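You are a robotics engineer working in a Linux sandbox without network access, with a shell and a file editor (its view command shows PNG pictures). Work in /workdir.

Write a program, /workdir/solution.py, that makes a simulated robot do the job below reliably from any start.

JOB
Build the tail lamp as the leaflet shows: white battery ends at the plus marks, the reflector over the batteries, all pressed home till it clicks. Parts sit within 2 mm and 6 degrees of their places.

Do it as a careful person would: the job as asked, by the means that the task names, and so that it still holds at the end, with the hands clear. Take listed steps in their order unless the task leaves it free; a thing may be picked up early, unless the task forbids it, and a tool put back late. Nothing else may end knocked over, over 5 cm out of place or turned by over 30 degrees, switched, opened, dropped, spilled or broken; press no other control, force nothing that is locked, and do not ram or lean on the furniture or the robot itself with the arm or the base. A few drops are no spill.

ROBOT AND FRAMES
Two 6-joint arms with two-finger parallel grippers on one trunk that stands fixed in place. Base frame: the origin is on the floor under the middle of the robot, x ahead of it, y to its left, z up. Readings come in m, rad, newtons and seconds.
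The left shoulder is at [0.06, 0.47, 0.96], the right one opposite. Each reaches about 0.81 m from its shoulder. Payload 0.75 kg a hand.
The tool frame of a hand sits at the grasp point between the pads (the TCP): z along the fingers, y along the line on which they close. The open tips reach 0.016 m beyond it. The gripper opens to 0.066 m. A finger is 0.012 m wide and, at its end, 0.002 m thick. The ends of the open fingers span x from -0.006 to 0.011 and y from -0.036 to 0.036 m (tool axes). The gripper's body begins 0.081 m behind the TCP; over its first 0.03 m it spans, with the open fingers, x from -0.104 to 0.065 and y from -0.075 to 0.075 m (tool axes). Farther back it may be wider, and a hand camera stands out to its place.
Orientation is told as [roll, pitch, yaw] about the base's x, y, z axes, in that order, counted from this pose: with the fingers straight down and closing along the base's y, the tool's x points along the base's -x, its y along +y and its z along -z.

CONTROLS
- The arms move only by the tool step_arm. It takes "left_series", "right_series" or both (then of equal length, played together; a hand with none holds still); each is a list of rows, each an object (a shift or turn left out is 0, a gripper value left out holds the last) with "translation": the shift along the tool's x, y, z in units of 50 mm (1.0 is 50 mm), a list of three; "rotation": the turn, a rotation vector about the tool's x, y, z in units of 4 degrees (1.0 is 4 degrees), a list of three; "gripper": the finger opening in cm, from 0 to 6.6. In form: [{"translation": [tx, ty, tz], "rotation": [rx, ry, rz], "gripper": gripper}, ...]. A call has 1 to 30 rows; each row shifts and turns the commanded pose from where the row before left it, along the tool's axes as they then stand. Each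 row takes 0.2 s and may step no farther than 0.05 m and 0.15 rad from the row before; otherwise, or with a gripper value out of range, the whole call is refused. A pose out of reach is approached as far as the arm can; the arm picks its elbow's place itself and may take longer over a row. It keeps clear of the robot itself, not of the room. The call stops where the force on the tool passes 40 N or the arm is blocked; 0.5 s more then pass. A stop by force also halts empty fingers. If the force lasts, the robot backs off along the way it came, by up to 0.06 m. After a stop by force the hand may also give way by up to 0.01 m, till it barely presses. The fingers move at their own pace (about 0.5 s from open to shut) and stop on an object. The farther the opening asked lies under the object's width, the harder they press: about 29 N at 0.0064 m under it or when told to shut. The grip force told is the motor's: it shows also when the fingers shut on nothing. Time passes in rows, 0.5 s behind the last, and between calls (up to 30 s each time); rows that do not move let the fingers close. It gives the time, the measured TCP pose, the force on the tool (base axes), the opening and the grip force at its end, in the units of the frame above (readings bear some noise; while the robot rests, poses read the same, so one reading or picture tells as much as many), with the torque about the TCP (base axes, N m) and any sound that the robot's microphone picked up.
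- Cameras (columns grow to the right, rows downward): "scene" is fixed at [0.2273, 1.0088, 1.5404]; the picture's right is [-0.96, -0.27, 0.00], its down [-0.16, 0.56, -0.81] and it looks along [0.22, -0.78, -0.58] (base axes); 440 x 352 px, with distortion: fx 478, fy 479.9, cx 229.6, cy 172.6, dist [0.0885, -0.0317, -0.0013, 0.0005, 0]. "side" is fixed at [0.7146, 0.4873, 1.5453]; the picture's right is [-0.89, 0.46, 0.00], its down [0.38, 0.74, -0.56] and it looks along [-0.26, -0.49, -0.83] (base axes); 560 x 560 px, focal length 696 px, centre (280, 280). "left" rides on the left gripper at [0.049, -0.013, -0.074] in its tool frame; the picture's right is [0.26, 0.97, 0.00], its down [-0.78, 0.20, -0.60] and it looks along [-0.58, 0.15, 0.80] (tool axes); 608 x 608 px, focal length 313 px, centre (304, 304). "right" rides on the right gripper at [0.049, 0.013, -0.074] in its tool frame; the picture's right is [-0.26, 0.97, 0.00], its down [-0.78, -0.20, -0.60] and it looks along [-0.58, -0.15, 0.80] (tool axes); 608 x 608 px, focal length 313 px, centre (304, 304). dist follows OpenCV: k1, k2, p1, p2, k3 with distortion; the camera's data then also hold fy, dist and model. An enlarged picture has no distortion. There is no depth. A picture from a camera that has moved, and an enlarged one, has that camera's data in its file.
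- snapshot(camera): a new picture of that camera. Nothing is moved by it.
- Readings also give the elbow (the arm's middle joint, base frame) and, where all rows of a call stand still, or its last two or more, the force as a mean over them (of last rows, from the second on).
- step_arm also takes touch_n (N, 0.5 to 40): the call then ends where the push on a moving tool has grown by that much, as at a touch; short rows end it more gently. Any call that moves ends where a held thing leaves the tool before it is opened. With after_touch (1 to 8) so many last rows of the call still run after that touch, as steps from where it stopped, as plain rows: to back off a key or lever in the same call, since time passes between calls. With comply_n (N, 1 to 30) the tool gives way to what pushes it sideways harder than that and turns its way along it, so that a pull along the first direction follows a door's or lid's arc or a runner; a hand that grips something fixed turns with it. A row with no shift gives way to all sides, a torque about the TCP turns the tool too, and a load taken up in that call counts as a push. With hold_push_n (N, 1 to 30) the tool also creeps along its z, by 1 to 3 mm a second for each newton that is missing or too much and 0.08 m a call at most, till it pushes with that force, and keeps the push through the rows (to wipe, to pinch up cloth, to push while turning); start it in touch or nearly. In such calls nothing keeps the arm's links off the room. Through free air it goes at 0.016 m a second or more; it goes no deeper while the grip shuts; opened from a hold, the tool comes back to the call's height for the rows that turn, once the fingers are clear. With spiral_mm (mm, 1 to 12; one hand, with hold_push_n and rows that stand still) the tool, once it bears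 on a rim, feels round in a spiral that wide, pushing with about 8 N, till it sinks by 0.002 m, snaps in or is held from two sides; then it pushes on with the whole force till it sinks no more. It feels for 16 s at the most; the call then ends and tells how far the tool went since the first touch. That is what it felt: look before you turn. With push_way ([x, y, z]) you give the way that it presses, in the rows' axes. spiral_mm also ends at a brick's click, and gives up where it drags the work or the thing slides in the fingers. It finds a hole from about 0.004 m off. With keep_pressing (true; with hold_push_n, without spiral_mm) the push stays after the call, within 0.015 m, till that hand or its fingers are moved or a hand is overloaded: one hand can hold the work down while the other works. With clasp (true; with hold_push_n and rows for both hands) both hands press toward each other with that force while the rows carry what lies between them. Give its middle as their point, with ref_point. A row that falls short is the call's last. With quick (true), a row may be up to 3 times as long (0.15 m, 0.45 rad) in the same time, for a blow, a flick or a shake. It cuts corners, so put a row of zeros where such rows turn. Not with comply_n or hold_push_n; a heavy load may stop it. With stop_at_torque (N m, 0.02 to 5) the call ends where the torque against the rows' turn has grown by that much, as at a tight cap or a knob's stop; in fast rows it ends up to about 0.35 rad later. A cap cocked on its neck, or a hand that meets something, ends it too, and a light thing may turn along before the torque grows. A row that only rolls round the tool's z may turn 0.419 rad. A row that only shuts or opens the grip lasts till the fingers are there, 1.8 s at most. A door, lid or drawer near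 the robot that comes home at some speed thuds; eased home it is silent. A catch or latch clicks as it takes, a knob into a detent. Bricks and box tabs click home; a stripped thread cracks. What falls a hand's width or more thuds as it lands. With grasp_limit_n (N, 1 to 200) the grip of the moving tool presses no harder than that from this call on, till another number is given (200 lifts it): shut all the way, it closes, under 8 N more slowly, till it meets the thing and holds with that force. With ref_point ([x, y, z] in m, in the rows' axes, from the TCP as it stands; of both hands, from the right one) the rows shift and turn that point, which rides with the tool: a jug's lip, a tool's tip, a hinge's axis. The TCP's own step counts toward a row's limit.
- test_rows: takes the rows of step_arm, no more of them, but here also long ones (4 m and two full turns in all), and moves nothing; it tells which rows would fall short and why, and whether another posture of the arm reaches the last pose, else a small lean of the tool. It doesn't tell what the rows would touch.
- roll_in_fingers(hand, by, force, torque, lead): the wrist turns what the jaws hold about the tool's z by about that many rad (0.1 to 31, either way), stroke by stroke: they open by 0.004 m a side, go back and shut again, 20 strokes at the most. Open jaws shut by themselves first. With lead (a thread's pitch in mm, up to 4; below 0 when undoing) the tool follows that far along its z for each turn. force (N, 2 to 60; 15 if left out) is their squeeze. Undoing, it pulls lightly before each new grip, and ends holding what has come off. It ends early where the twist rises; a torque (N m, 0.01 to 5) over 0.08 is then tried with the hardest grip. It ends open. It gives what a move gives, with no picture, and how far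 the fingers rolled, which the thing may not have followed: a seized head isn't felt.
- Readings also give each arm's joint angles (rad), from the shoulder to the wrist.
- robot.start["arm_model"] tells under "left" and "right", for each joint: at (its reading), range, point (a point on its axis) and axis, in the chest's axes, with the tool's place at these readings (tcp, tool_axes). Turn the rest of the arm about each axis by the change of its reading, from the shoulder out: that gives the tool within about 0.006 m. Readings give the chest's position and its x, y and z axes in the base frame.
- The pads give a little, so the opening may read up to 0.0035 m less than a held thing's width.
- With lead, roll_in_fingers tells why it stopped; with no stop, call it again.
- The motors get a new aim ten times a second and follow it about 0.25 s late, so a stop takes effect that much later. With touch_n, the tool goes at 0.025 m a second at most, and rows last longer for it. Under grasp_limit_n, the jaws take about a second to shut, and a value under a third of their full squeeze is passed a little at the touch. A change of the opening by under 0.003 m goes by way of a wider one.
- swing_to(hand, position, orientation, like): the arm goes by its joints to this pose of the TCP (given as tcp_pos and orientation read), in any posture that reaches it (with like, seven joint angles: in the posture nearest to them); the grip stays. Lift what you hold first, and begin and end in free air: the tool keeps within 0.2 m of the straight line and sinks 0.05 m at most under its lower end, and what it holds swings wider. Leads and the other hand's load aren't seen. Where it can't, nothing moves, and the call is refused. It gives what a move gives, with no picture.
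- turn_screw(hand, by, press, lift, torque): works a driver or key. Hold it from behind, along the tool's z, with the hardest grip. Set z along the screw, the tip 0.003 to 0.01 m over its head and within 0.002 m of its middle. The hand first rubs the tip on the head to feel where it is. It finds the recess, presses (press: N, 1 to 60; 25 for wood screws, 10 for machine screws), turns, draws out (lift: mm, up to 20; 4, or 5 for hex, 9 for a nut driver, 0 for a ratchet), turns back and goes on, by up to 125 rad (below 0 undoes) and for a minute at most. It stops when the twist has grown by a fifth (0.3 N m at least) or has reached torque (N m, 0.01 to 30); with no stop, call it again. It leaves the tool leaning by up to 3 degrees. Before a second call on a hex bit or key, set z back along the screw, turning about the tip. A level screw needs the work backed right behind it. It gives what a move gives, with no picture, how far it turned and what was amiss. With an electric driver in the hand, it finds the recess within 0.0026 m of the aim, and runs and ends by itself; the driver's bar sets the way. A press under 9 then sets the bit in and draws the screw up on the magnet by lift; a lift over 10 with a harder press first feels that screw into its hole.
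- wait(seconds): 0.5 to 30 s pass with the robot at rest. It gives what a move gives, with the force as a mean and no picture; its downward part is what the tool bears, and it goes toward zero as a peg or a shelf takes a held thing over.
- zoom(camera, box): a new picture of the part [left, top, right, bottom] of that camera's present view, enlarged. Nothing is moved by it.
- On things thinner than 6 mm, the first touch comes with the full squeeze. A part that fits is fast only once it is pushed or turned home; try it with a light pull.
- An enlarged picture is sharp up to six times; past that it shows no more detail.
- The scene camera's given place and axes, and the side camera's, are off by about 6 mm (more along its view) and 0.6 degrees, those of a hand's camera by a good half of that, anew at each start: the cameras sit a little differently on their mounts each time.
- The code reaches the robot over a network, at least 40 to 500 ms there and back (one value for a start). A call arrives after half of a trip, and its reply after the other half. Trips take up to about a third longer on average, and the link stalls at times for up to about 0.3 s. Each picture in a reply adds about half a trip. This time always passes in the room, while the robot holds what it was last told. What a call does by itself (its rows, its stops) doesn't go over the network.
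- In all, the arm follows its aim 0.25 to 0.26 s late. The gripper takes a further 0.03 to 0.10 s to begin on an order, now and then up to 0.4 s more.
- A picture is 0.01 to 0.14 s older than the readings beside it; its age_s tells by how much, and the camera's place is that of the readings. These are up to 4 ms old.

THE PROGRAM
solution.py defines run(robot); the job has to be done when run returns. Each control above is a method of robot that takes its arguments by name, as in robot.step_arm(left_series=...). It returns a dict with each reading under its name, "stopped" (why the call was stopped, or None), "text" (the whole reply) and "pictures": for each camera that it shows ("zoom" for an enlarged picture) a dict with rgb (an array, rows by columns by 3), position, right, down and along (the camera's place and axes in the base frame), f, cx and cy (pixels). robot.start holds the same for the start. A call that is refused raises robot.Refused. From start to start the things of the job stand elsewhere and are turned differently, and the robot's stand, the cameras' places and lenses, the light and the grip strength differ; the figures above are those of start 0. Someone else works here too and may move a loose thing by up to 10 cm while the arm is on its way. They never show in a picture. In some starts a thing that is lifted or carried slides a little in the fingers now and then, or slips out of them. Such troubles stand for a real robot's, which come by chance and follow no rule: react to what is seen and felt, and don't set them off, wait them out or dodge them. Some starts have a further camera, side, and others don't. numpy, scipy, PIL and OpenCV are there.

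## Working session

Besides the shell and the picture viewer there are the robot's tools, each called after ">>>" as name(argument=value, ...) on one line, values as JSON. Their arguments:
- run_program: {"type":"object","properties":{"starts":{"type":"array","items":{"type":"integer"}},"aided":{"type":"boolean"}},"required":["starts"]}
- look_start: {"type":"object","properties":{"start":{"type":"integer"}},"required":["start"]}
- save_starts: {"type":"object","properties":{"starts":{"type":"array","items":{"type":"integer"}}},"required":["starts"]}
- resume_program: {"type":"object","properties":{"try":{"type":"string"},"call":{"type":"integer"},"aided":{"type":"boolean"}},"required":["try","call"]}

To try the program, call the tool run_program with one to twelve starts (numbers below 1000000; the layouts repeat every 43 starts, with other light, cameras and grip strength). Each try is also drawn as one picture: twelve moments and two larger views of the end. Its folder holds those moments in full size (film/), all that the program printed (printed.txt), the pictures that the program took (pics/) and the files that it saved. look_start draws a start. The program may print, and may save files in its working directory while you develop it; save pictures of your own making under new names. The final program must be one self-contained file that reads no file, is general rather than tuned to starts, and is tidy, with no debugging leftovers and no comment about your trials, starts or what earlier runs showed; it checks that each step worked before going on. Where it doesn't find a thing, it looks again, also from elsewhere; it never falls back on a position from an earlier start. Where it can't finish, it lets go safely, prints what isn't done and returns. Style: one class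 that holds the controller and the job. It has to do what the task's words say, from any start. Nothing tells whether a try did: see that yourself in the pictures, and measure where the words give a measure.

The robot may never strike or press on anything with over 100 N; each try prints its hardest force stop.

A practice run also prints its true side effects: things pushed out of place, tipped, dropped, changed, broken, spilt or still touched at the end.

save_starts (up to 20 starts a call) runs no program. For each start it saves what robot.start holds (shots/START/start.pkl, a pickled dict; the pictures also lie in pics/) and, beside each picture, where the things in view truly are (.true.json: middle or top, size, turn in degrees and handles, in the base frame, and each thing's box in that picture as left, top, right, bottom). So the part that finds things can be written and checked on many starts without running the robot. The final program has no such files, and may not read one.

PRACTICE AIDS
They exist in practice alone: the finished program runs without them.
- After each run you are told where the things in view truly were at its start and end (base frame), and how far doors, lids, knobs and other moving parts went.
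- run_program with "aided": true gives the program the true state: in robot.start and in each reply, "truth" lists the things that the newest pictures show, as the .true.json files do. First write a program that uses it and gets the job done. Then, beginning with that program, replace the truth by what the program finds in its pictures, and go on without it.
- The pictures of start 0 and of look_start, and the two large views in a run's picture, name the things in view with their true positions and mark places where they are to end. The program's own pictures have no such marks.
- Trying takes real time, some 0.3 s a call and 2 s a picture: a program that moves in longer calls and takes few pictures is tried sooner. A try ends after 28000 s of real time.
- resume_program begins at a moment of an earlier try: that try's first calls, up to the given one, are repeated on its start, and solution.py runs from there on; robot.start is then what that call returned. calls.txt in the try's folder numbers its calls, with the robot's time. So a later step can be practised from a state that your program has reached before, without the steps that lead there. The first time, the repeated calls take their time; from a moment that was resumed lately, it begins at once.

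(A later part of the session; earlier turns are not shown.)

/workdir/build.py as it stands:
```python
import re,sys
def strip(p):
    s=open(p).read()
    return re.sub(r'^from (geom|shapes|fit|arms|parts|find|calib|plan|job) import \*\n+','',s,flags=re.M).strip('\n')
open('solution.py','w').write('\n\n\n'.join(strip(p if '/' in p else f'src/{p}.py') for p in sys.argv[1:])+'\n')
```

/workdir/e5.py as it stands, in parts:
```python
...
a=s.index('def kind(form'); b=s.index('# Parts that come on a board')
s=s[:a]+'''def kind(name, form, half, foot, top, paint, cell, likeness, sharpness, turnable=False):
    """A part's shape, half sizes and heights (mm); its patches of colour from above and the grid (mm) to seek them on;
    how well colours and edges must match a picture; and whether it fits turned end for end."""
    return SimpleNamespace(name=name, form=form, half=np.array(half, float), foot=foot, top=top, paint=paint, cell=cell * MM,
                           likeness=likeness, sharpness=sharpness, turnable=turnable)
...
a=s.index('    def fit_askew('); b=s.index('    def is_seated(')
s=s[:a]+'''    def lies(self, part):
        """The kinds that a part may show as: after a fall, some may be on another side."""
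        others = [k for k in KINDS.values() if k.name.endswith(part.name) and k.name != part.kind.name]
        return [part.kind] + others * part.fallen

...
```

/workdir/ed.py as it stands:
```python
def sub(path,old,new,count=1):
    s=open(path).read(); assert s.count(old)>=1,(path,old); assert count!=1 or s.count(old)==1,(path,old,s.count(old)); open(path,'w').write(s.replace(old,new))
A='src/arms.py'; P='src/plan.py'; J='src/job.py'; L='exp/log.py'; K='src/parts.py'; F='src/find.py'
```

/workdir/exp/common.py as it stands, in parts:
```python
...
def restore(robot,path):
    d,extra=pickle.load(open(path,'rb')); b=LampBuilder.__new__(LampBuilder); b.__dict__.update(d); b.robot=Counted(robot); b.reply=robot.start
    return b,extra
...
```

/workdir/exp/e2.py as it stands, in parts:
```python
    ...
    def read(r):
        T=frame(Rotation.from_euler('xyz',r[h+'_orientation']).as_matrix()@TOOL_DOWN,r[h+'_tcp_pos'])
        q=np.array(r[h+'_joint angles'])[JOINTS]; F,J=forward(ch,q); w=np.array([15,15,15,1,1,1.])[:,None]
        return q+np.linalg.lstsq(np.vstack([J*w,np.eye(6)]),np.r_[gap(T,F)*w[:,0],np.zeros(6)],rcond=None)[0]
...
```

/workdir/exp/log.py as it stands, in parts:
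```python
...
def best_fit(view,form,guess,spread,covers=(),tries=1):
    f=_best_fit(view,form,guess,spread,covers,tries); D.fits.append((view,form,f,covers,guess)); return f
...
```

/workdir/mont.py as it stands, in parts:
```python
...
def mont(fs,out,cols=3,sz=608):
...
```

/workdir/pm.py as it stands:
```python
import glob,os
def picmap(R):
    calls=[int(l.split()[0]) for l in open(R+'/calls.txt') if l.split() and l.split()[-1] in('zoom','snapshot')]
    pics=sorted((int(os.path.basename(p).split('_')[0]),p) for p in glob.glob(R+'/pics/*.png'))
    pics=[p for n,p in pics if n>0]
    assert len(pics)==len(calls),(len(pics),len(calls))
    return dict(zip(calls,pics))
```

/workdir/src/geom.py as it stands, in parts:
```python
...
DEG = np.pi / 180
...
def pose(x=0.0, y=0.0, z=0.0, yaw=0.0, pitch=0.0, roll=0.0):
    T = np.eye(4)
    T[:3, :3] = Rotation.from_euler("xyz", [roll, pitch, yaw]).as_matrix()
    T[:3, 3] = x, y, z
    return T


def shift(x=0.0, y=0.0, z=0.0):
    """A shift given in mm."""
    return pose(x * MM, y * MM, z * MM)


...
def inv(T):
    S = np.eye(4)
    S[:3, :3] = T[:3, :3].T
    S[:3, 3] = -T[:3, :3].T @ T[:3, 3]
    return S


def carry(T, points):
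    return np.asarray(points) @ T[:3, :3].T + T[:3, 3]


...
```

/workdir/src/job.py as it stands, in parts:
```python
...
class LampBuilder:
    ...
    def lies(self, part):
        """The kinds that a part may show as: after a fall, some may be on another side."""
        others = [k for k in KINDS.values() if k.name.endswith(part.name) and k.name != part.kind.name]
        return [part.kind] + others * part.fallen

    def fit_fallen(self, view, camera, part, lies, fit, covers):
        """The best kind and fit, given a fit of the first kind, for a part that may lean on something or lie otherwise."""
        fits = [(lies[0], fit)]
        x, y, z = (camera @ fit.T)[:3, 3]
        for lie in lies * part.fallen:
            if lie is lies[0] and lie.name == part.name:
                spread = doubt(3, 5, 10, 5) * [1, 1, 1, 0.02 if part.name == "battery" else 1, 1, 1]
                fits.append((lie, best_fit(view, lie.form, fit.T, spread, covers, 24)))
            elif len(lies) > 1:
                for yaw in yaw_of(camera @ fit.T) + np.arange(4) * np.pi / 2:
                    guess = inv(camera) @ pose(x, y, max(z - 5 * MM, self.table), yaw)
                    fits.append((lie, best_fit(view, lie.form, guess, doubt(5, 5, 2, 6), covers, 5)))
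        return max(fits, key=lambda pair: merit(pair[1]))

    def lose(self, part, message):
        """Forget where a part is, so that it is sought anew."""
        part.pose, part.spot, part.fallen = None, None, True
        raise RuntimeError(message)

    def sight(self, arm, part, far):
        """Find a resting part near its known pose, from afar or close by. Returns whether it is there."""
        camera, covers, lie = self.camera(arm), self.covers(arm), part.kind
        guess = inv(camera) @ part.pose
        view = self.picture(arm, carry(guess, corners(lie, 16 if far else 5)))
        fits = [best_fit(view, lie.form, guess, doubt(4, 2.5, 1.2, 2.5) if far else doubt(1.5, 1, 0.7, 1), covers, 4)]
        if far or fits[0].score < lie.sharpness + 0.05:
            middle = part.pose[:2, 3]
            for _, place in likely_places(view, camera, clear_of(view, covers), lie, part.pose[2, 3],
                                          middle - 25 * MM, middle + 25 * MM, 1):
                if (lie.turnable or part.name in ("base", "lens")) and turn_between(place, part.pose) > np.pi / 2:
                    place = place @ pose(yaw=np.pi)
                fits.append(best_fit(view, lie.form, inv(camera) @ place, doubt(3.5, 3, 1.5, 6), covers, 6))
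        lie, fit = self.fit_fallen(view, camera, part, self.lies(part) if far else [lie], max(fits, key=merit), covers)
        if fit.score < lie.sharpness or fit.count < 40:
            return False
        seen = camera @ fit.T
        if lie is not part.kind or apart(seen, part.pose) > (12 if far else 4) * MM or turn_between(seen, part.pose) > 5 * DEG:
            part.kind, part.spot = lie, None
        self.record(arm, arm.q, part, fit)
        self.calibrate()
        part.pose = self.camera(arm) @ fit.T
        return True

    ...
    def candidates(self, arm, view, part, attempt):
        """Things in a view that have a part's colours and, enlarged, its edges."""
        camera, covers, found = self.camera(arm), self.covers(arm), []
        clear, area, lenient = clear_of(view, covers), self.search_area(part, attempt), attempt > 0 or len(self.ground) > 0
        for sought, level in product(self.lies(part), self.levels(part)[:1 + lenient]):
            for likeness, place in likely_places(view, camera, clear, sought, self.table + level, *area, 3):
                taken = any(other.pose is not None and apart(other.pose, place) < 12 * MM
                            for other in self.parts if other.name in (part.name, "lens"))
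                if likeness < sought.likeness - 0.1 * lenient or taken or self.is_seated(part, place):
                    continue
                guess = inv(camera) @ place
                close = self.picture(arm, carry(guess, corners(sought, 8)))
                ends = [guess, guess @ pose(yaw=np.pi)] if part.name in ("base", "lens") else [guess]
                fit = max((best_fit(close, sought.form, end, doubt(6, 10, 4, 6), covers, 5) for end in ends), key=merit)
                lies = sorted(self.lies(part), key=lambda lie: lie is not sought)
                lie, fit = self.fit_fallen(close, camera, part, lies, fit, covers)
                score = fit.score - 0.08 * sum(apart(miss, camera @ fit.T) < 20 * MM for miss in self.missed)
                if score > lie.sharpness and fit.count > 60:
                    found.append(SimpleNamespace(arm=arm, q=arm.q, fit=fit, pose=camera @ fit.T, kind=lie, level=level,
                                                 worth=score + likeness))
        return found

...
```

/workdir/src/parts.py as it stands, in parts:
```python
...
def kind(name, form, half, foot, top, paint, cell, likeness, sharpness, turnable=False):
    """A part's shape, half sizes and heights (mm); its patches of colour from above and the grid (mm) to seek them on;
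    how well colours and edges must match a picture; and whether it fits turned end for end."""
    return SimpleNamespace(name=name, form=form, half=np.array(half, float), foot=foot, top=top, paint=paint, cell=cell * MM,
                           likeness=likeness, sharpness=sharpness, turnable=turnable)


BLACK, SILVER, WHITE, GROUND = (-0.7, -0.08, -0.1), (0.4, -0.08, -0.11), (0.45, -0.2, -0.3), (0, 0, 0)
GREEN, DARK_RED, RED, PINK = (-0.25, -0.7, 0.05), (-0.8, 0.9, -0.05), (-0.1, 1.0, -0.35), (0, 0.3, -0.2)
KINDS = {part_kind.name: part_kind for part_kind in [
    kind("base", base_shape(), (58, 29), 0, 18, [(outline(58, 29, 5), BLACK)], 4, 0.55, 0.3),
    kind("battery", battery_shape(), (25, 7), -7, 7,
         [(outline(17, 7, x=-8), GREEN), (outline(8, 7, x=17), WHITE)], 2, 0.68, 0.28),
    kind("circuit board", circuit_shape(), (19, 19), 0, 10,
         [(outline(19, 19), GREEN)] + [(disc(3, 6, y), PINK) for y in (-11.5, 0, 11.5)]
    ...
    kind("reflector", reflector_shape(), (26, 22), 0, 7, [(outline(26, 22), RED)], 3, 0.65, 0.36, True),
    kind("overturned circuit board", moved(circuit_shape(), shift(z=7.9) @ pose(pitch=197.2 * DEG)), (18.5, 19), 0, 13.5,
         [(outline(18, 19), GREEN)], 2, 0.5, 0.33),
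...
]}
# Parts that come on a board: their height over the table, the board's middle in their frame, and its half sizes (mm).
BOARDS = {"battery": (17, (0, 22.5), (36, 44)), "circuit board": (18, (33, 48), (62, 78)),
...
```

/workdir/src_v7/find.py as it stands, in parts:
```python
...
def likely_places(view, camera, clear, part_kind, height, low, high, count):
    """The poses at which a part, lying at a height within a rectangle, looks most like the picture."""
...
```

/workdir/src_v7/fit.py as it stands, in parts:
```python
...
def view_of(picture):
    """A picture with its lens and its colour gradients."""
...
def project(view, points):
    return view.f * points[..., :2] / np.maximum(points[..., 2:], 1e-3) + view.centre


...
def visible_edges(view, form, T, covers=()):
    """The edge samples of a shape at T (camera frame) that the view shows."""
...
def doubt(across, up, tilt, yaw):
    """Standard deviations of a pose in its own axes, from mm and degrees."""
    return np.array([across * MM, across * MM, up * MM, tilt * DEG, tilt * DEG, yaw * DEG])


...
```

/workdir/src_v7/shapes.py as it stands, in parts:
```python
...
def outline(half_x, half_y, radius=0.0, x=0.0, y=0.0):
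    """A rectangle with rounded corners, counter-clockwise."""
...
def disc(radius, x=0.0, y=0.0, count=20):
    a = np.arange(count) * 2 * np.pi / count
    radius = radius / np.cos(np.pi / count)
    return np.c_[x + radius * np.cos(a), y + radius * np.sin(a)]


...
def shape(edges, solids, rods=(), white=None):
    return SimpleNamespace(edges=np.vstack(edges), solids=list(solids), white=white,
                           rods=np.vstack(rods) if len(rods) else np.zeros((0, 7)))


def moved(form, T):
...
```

```bash
cd /workdir && grep -nE "circuit|Trouble" runs/023_start18/printed.txt | cut -c1-170 | tail -32; ls runs/023_start18 | grep circuit
```

```text
300: 501   cand circuit board 0.31/374 0.21/401 0.26/395 0.32/368 0.26/402 0.25/396 | 
301: 505   cand circuit board 0.30/396 0.31/403 | 
302: 509   cand circuit board 0.26/437 0.25/394 | 
303: 509 SURVEY circuit board(266 -63 755.9 -13°) table 737.8 clock 1102.2
304: 509 MOVE circuit board right x0 yaw180 lean8 heel0 w38 from (266 -63 755.9 -13°) to None clock 1102.2
307: 515   sight circuit board far False 0.22/392[ 0.4 -1.1 -1.  -0.6 -1.2  3.8] 0.23/392[ 1.  -0.9  5.3 -0.  -1.9  5.3] (266 -63 756.0 -13°)
308: 517   sight circuit board far False 0.24/368[ 0.6 -2.3 -0.7  0.6 -1.6  3.5] 0.30/357[-0.5  0.1  1.8 -5.  -1.1  4.8] (266 -63 756.0 -13°)
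309:Trouble: the circuit board is not where it was.
312: 524   cand circuit board 0.45/394 | (266 -63 758.2 78°)0.85
313: 537   cand circuit board 0.32/366 0.26/358 0.24/394 0.32/368 0.26/358 0.25/396 | 
314: 541   cand circuit board 0.29/398 0.31/403 | 
315: 545   cand circuit board 0.22/396 0.24/403 | 
316: 545 SURVEY circuit board(266 -63 755.9 77°) table 737.8 clock 1176.1
317: 545 MOVE circuit board right x0 yaw90 lean-0 heel0 w38 from (266 -63 755.9 77°) to None clock 1176.1
320: 551   sight circuit board far False 0.28/368[-1.8 -0.1  0.  -1.4 -0.8  3. ] 0.30/355[-1.8  1.3  2.1 -1.9  2.9  4.8] (266 -63 755.8 77°)
321: 553   sight circuit board far False 0.30/356[-2.  -0.2  1.6 -2.9 -0.3  2.2] 0.32/356[-0.   0.3  1.6 -4.1 -0.2  4.1] (266 -63 755.8 77°)
322:Trouble: the circuit board is not where it was.
325: 572   cand circuit board 0.31/374 0.20/401 0.26/395 0.31/374 0.25/404 0.31/396 | 
326: 576   cand circuit board 0.26/396 0.29/437 | 
327: 580   cand circuit board 0.27/437 0.25/437 | 
328: 588   cand circuit board 0.25/440 0.23/437 0.29/370 0.25/428 0.26/398 0.33/367 | (253 -125 743.7 -8°)0.73
329: 592   cand circuit board 0.23/437 0.25/437 | 
330: 596   cand circuit board 0.22/403 0.27/437 | 
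331: 600   cand circuit board 0.29/403 0.28/437 | 
332: 607   cand circuit board 0.22/393 0.55/399 0.23/393 0.52/401 | (265 -62 757.8 78°)0.98 (265 -61 757.6 170°)0.93
333: 613 SURVEY circuit board(266 -61 756.1 78°) table 737.6 clock 1302.2
334: 613 MOVE circuit board left x0 yaw0 lean8 heel0 w38 from (266 -61 756.1 78°) to None clock 1302.2
336: 617   sight circuit board far False 0.22/393[-1.6 -2.   2.  -0.   1.2 -0.1] 0.22/402[ 0.2 -2.1  1.8 -1.7 -0.1  3. ] (266 -62 756.0 78°)
337: 619   sight circuit board far False 0.30/357[-2.5 -1.5  1.  -0.1  1.7 -0.1] 0.31/357[-1.1  0.8  0.6 -0.4  2.5  3. ] (266 -62 756.0 78°)
338:Trouble: the circuit board is not where it was.
341:Giving up: the circuit board could not be fitted.
342:Not done: circuit board, mirror block, seal, lens, reflector.
d0146_sight_circuit_board.jpg
d0148_sight_circuit_board.jpg
d0194_sight_circuit_board.jpg
d0197_sight_circuit_board.jpg
d0204_sight_circuit_board.jpg
d0206_sight_circuit_board.jpg
d0226_sight_circuit_board.jpg
d0233_sight_circuit_board.jpg
d0235_sight_circuit_board.jpg
d0242_sight_circuit_board.jpg
d0245_sight_circuit_board.jpg
d0367_sight_circuit_board.jpg
d0377_sight_circuit_board.jpg
d0380_sight_circuit_board.jpg
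d0478_sight_circuit_board.jpg
d0480_sight_circuit_board.jpg
d0515_sight_circuit_board.jpg
d0517_sight_circuit_board.jpg
d0551_sight_circuit_board.jpg
d0553_sight_circuit_board.jpg
d0617_sight_circuit_board.jpg
d0619_sight_circuit_board.jpg
```

```bash
cd /workdir && cat > t20.py <<'E'
import sys,json,glob,re,time
sys.path.insert(0,'src')
from job import *
from pm import picmap
from PIL import Image
from dev import mont
np.set_printoptions(precision=1,suppress=True,linewidth=200)
def load(p):
    d=json.load(open(p[:-4]+'.json')); d['rgb']=np.array(Image.open(p).convert('RGB'))
    return d
def draw(view,form,T):
    im=np.ascontiguousarray((255*(view.rgb[...,::-1]/255.)**0.65).astype('uint8'))
    rows,_=visible_edges(view,form,T,())
    for u in project(view,carry(T,rows[:,:3])): cv2.circle(im,(int(u[0]*16),int(u[1]*16)),12,(255,0,255),-1,cv2.LINE_AA,4)
    return im
if __name__=='__main__':
  ims=[]
  m=picmap('runs/023_start18')
  for n in (146,194,204,233,242,377,380,478,515,551,617,619):
    v=view_of(load(m[n])); k=KINDS['circuit board']
    r=likely_places(v,v.read,np.ones(v.rgb.shape[:2],np.float32),k,0.745,np.array([.1,-.4]),np.array([.6,.45]),1)
    s,T=r[0]; f=best_fit(v,k.form,inv(v.read)@T,doubt(6,10,4,6),(),5)
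    b=SimpleNamespace(table=0.735); part=SimpleNamespace(name='circuit board',kind=k,fallen=True)
    t=time.time(); up=LampBuilder.fit_fallen(b,v,v.read,part,[k],f,())[1]
    lie,g=LampBuilder.fit_fallen(b,v,v.read,part,LampBuilder.lies(b,part),f,())
    print(n,'%.2f'%s,'%.2f/%d'%(up.score,up.count),lie.name,'%.2f/%d'%(g.score,g.count),(v.read@g.T)[:3,3]*1000,'tilt %.0f'%np.degrees(np.arccos((v.read@g.T)[2,2])),'%.1fs'%(time.time()-t))
    ims.append(draw(v,lie.form,g.T))
  mont(ims,'v/a.png',4,400)
E
python3 t20.py
```

```text
146 0.77 0.55/355 circuit board 0.55/355 [290.7  72.9 761.6] tilt 3 4.5s
194 0.51 0.35/391 circuit board 0.35/391 [270.9 -51.7 756.1] tilt 1 4.4s
204 0.46 0.34/402 circuit board 0.34/402 [270.7 -51.8 756.4] tilt 1 4.7s
233 0.53 0.40/366 circuit board 0.40/366 [273.2 -49.6 755.7] tilt 2 3.9s
242 0.42 0.33/358 circuit board 0.33/358 [272.5 -50.6 756.6] tilt 3 4.1s
377 0.56 0.35/399 circuit board 0.35/399 [273.2 -57.5 755.4] tilt 3 4.1s
380 0.56 0.33/396 circuit board 0.33/396 [272.  -57.7 755.2] tilt 3 4.4s
478 0.65 0.27/392 overturned circuit board 0.41/252 [262.9 -62.2 766.4] tilt 4 3.9s
515 0.43 0.19/300 circuit board 0.19/300 [ 262.9 -117.7  754.8] tilt 5 3.1s
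551 0.54 0.44/363 overturned circuit board 0.58/211 [268.1 -55.9 754.8] tilt 5 3.3s
617 0.49 0.22/392 overturned circuit board 0.39/252 [270.7 -67.7 763. ] tilt 1 4.0s
619 0.53 0.48/356 overturned circuit board 0.63/251 [271.2 -72.3 754.6] tilt 8 4.2s
```

View /workdir/v/a.png

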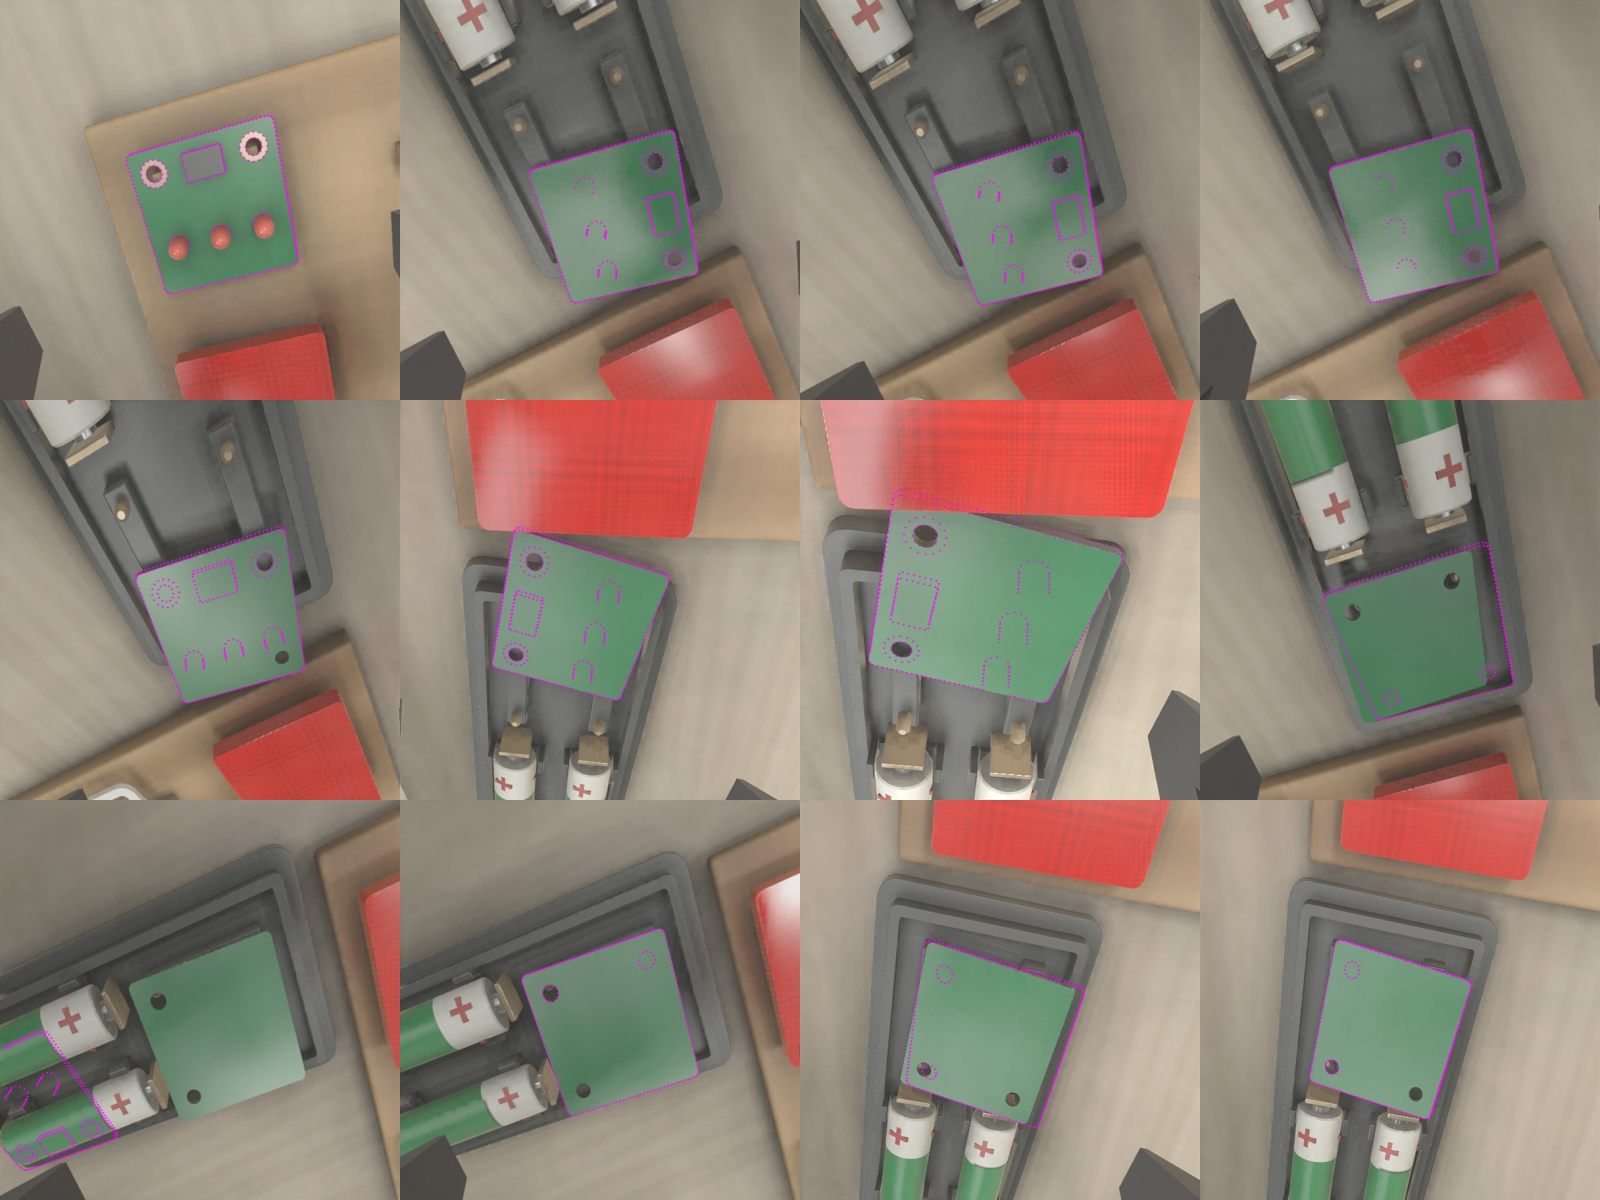

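```bash
cd /workdir && cat > e6.py <<'E'
from ed import *
s=open(K).read()
a=s.index('    kind("overturned circuit board"'); b=s.index('# Parts that come on a board')
s=s[:a]+''']}


def lying(way, name, thickness, height, pitch, half, top, paint, turnable=False):
    """The kind of a part that has come to rest with its middle at a height (mm), turned about its y axis (degrees)."""
    upright, middle = KINDS[name], shift(z=height) @ pose(pitch=pitch * DEG)
    form = moved(upright.form, middle @ shift(z=-thickness / 2))
    turned = kind(f"{way} {name}", form, half, 0, top, paint, 2, 0.5, upright.sharpness, turnable)
    upright.middle, turned.middle = shift(z=thickness / 2), middle
    return turned


KINDS.update((part_kind.name, part_kind) for part_kind in [
    lying("overturned", "circuit board", 1.6, 7.1, 197.2, (18.5, 19), 13.5, [(outline(18, 19), GREEN)]),
    lying("overturned", "mirror block", 10, 5, 180, (11, 18.5), 10,
          [(outline(11, 18.5), SILVER)] + [(disc(2.9, 0, y), BLACK) for y in (-11.5, 0, 11.5)], True),
    lying("standing", "mirror block", 10, 11, -90, (5, 18.5), 22, [(outline(8, 18.5), SILVER)])])
'''+s[b:]
open(K,'w').write(s)
s=open(J).read()
a=s.index('    def fit_fallen('); b=s.index('    def lose(')
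s=s[:a]+'''    def fit_fallen(self, view, camera, part, lie, fit, covers):
        """The best kind and fit, from a first pair, for a part that may have fallen onto something or onto another side."""
        if not part.fallen:
            return lie, fit
        spread = doubt(3, 5, 10, 5) * [1, 1, 1, 0.02 if part.name == "battery" else 1, 1, 1]
        fit = max(fit, best_fit(view, lie.form, fit.T, spread, covers, 24), key=merit)
        fits, lies = [(lie, fit)], self.lies(part)
        for other, yaw, roll in product(lies if len(lies) > 1 else [], (0, 90, 180, 270), (0, 180)):
            guess = fit.T @ lie.middle @ pose(yaw=yaw * DEG, roll=roll * DEG) @ inv(other.middle)
            if (camera @ guess)[2, 2] > np.cos(50 * DEG):
                fits.append((other, best_fit(view, other.form, guess, doubt(1.5, 1.5, 3, 2), covers, 3)))
        return max(fits, key=lambda pair: pair[1].count * (pair[1].score - 0.15))

'''+s[b:]
open(J,'w').write(s)
sub(J,'''        lie, fit = self.fit_fallen(view, camera, part, self.lies(part) if far else [lie], max(fits, key=merit), covers)
        if fit.score < lie.sharpness or fit.count < 40:''','''        lie, fit = self.fit_fallen(view, camera, part, lie, max(fits, key=merit), covers)
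        if fit.score < lie.sharpness or fit.count < 40 or (lie is not part.kind and not far):''')
sub(J,'''                lies = sorted(self.lies(part), key=lambda lie: lie is not sought)
                lie, fit = self.fit_fallen(close, camera, part, lies, fit, covers)
''','''                lie, fit = self.fit_fallen(close, camera, part, sought, fit, covers)
''')
sub('t20.py',"b=SimpleNamespace(table=0.735);","b=LampBuilder.__new__(LampBuilder);")
sub('t20.py',"up=LampBuilder.fit_fallen(b,v,v.read,part,[k],f,())[1]","up=f")
sub('t20.py',"LampBuilder.fit_fallen(b,v,v.read,part,LampBuilder.lies(b,part),f,())","b.fit_fallen(v,v.read,part,k,f,())")
E
python3 e6.py && python3 t20.py && cat > t21.py <<'E'
from t20 import *
b=LampBuilder.__new__(LampBuilder)
for name in ('circuit board','mirror block'):
  for s in (24,25,26,27,28,29,30,21,17,6,15):
    R=f'runs/028_start{s}'; m=picmap(R)
    for l in open(R+'/log.txt'):
        if f'sight {name}' in l and 'True' in l:
            n=int(l.split()[0]); v=view_of(load(m[n])); k=KINDS[name]
            xyz=[float(x) for x in re.findall(r'\((-?\d+) (-?\d+) ([\d.]+) ',l)[-1]]
            c=np.array(xyz[:2])/1000
            r=likely_places(v,v.read,np.ones(v.rgb.shape[:2],np.float32),k,xyz[2]/1000,c-.04,c+.04,1)
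            f=best_fit(v,k.form,inv(v.read)@r[0][1],doubt(6,10,4,6),(),5)
            lie,g=b.fit_fallen(v,v.read,SimpleNamespace(name=name,kind=k,fallen=True),k,f,())
            print(s,n,'%.2f/%d'%(f.score,f.count),lie.name,'%.2f/%d'%(g.score,g.count),end=' | ')
    print()
E
python3 t21.py
```

```text
146 0.77 0.55/355 circuit board 0.55/355 [290.7  72.9 761.6] tilt 3 2.8s
194 0.51 0.35/391 overturned circuit board 0.53/251 [269.  -51.  750.1] tilt 17 2.8s
204 0.46 0.34/402 overturned circuit board 0.55/251 [268.8 -51.  750.5] tilt 17 2.4s
233 0.53 0.40/366 overturned circuit board 0.59/251 [271.5 -49.  749.6] tilt 15 2.6s
242 0.42 0.33/358 overturned circuit board 0.58/217 [270.8 -50.  750.5] tilt 14 2.5s
377 0.56 0.35/399 overturned circuit board 0.56/252 [271.5 -56.9 749.3] tilt 15 2.3s
380 0.56 0.33/396 overturned circuit board 0.53/252 [270.2 -57.1 749.2] tilt 15 2.8s
478 0.65 0.27/391 overturned circuit board 0.41/251 [262.8 -56.9 753.8] tilt 15 2.5s
515 0.43 0.18/294 overturned circuit board 0.28/165 [ 260.8 -116.9  749. ] tilt 18 1.8s
551 0.54 0.42/329 overturned circuit board 0.64/249 [269.7 -58.5 755.9] tilt 28 2.3s
617 0.49 0.18/394 overturned circuit board 0.31/251 [271.8 -61.2 755.7] tilt 10 2.6s
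619 0.53 0.48/355 overturned circuit board 0.68/251 [273.  -75.  754.9] tilt 29 2.3s
24 114 0.53/379 circuit board 0.53/379 | 24 117 0.60/391 circuit board 0.60/391 | 
25 126 0.58/392 circuit board 0.58/392 | 25 128 0.56/392 circuit board 0.56/392 | 
26 149 0.60/393 circuit board 0.60/393 | 26 151 0.58/393 circuit board 0.58/393 | 
27 140 0.61/393 circuit board 0.61/393 | 27 142 0.62/392 circuit board 0.62/392 | 
28 191 0.59/393 circuit board 0.59/393 | 28 193 0.57/358 circuit board 0.56/393 | 
29 143 0.59/392 circuit board 0.59/392 | 29 145 0.55/393 circuit board 0.55/393 | 
30 149 0.57/372 circuit board 0.57/372 | 30 151 0.55/392 circuit board 0.55/392 | 
21 178 0.63/394 circuit board 0.63/394 | 21 180 0.60/394 circuit board 0.60/394 | 
17 156 0.58/392 circuit board 0.58/392 | 17 158 0.57/392 circuit board 0.57/392 | 
6 198 0.57/392 circuit board 0.57/392 | 6 200 0.53/393 circuit board 0.53/393 | 
15 122 0.62/393 circuit board 0.62/393 | 15 126 0.59/392 circuit board 0.59/392 | 
24 145 0.74/257 mirror block 0.74/257 | 24 148 0.64/262 mirror block 0.64/262 | 
25 161 0.71/257 mirror block 0.71/257 | 25 164 0.51/258 mirror block 0.51/258 | 25 180 0.77/257 mirror block 0.77/257 | 25 185 0.68/229 mirror block 0.68/229 | 25 187 0.68/237 mirror block 0.68/237 | 
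26 174 0.73/261 mirror block 0.73/261 | 26 176 0.63/270 mirror block 0.63/270 | 
27 174 0.67/262 mirror block 0.67/262 | 27 176 0.58/270 mirror block 0.58/270 | 
28 221 0.73/257 mirror block 0.73/257 | 28 223 0.67/262 mirror block 0.67/262 | 
29 171 0.67/270 mirror block 0.67/270 | 29 174 0.63/270 mirror block 0.63/270 | 29 192 0.75/270 mirror block 0.75/270 | 29 198 0.64/230 mirror block 0.64/230 | 29 200 0.64/244 mirror block 0.64/244 | 
30 180 0.80/257 mirror block 0.80/257 | 30 182 0.78/258 mirror block 0.78/258 | 
21 209 0.58/246 mirror block 0.57/270 | 21 211 0.49/243 mirror block 0.48/244 | 
17 184 0.78/257 mirror block 0.78/257 | 17 186 0.67/263 mirror block 0.67/263 | 
6 234 0.59/229 mirror block 0.59/229 | 6 236 0.50/243 mirror block 0.50/243 | 6 274 0.60/236 mirror block 0.64/266 | 6 277 0.61/243 mirror block 0.61/243 | 
15 157 0.64/270 mirror block 0.64/270 | 15 159 0.50/270 mirror block 0.50/270 | 15 177 0.75/270 mirror block 0.75/270 | 15 182 0.69/229 mirror block 0.69/229 | 15 184 0.68/242 mirror block 0.68/242 | 
```

View /workdir/v/a.png

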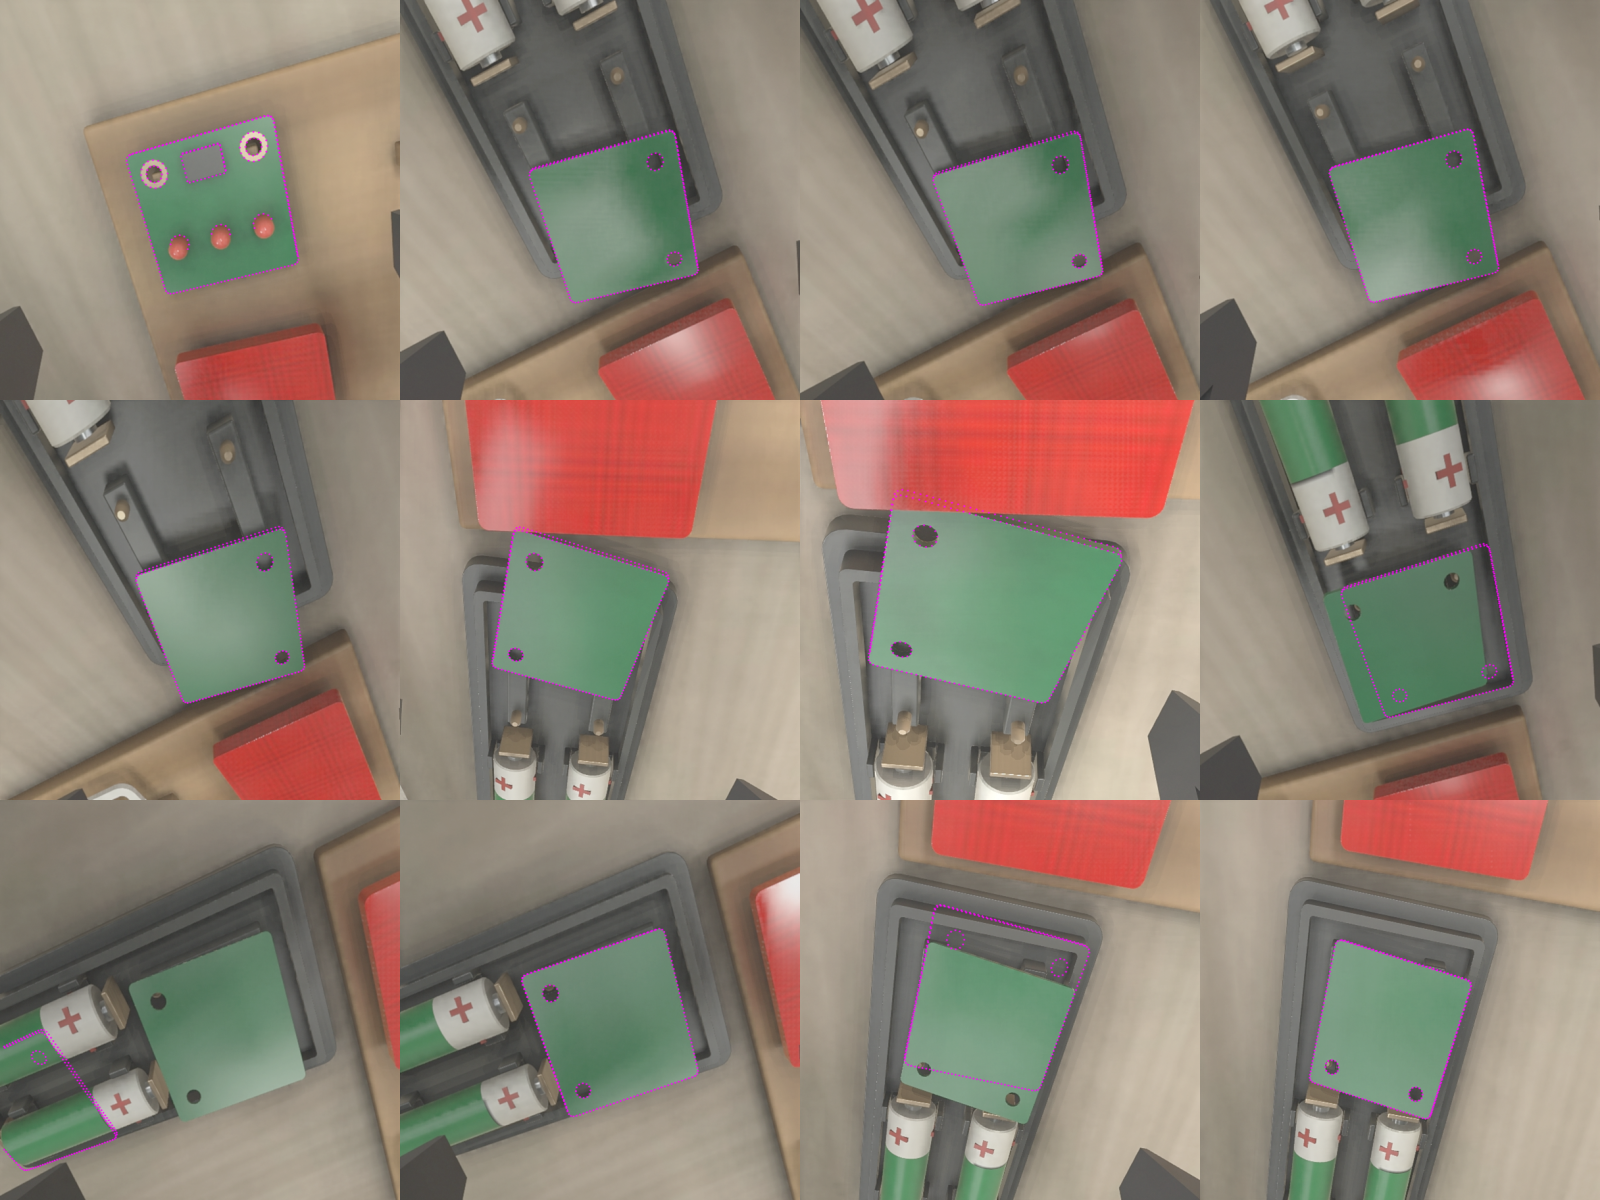

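```bash
cd /workdir; ls; wc -l src/*; cat mk.sh; ls exp
```

```text
Tall.pkl
Tb.pkl
Tb2.pkl
an1.py
an2.py
bias.py
build.py
dev.py
e1.py
e2.py
e3.py
e4.py
e5.py
e6.py
ed.py
exp
fing.pkl
kerr.py
kin.py
lay.py
lst.py
m_base.py
m_base2.py
m_fing.py
m_fing2.py
m_fing3.py
m_fing4.py
m_parts.py
mk.sh
mont.py
pics
pm.py
reach.py
rect.py
runs
shots
sm.py
solution.py
src
src_v1
src_v2
src_v3
src_v4
src_v5
src_v6
src_v7
start0
sv.py
t1.py
t10.py
t11.py
t12.py
t13.py
t14.py
t15.py
t16.py
t17.py
t18.py
t19.py
t2.py
t20.py
t21.py
t3.py
t4.py
t5.py
t6.py
t7.py
t8.py
t9.py
tab.pkl
v
    92 src/arms.py
    65 src/calib.py
    99 src/find.py
   137 src/fit.py
    68 src/geom.py
  1053 src/job.py
   139 src/parts.py
   143 src/plan.py
   102 src/shapes.py
  1898 total
#!/bin/bash
cd /workdir && python3 build.py geom shapes fit arms parts find calib plan job "$@" && python3 -c "import solution"
common.py
e1.py
e10.py
e2.py
e3.py
e4.py
e5.py
e6.py
e7.py
e8.py
e9.py
log.py
ring.py
```

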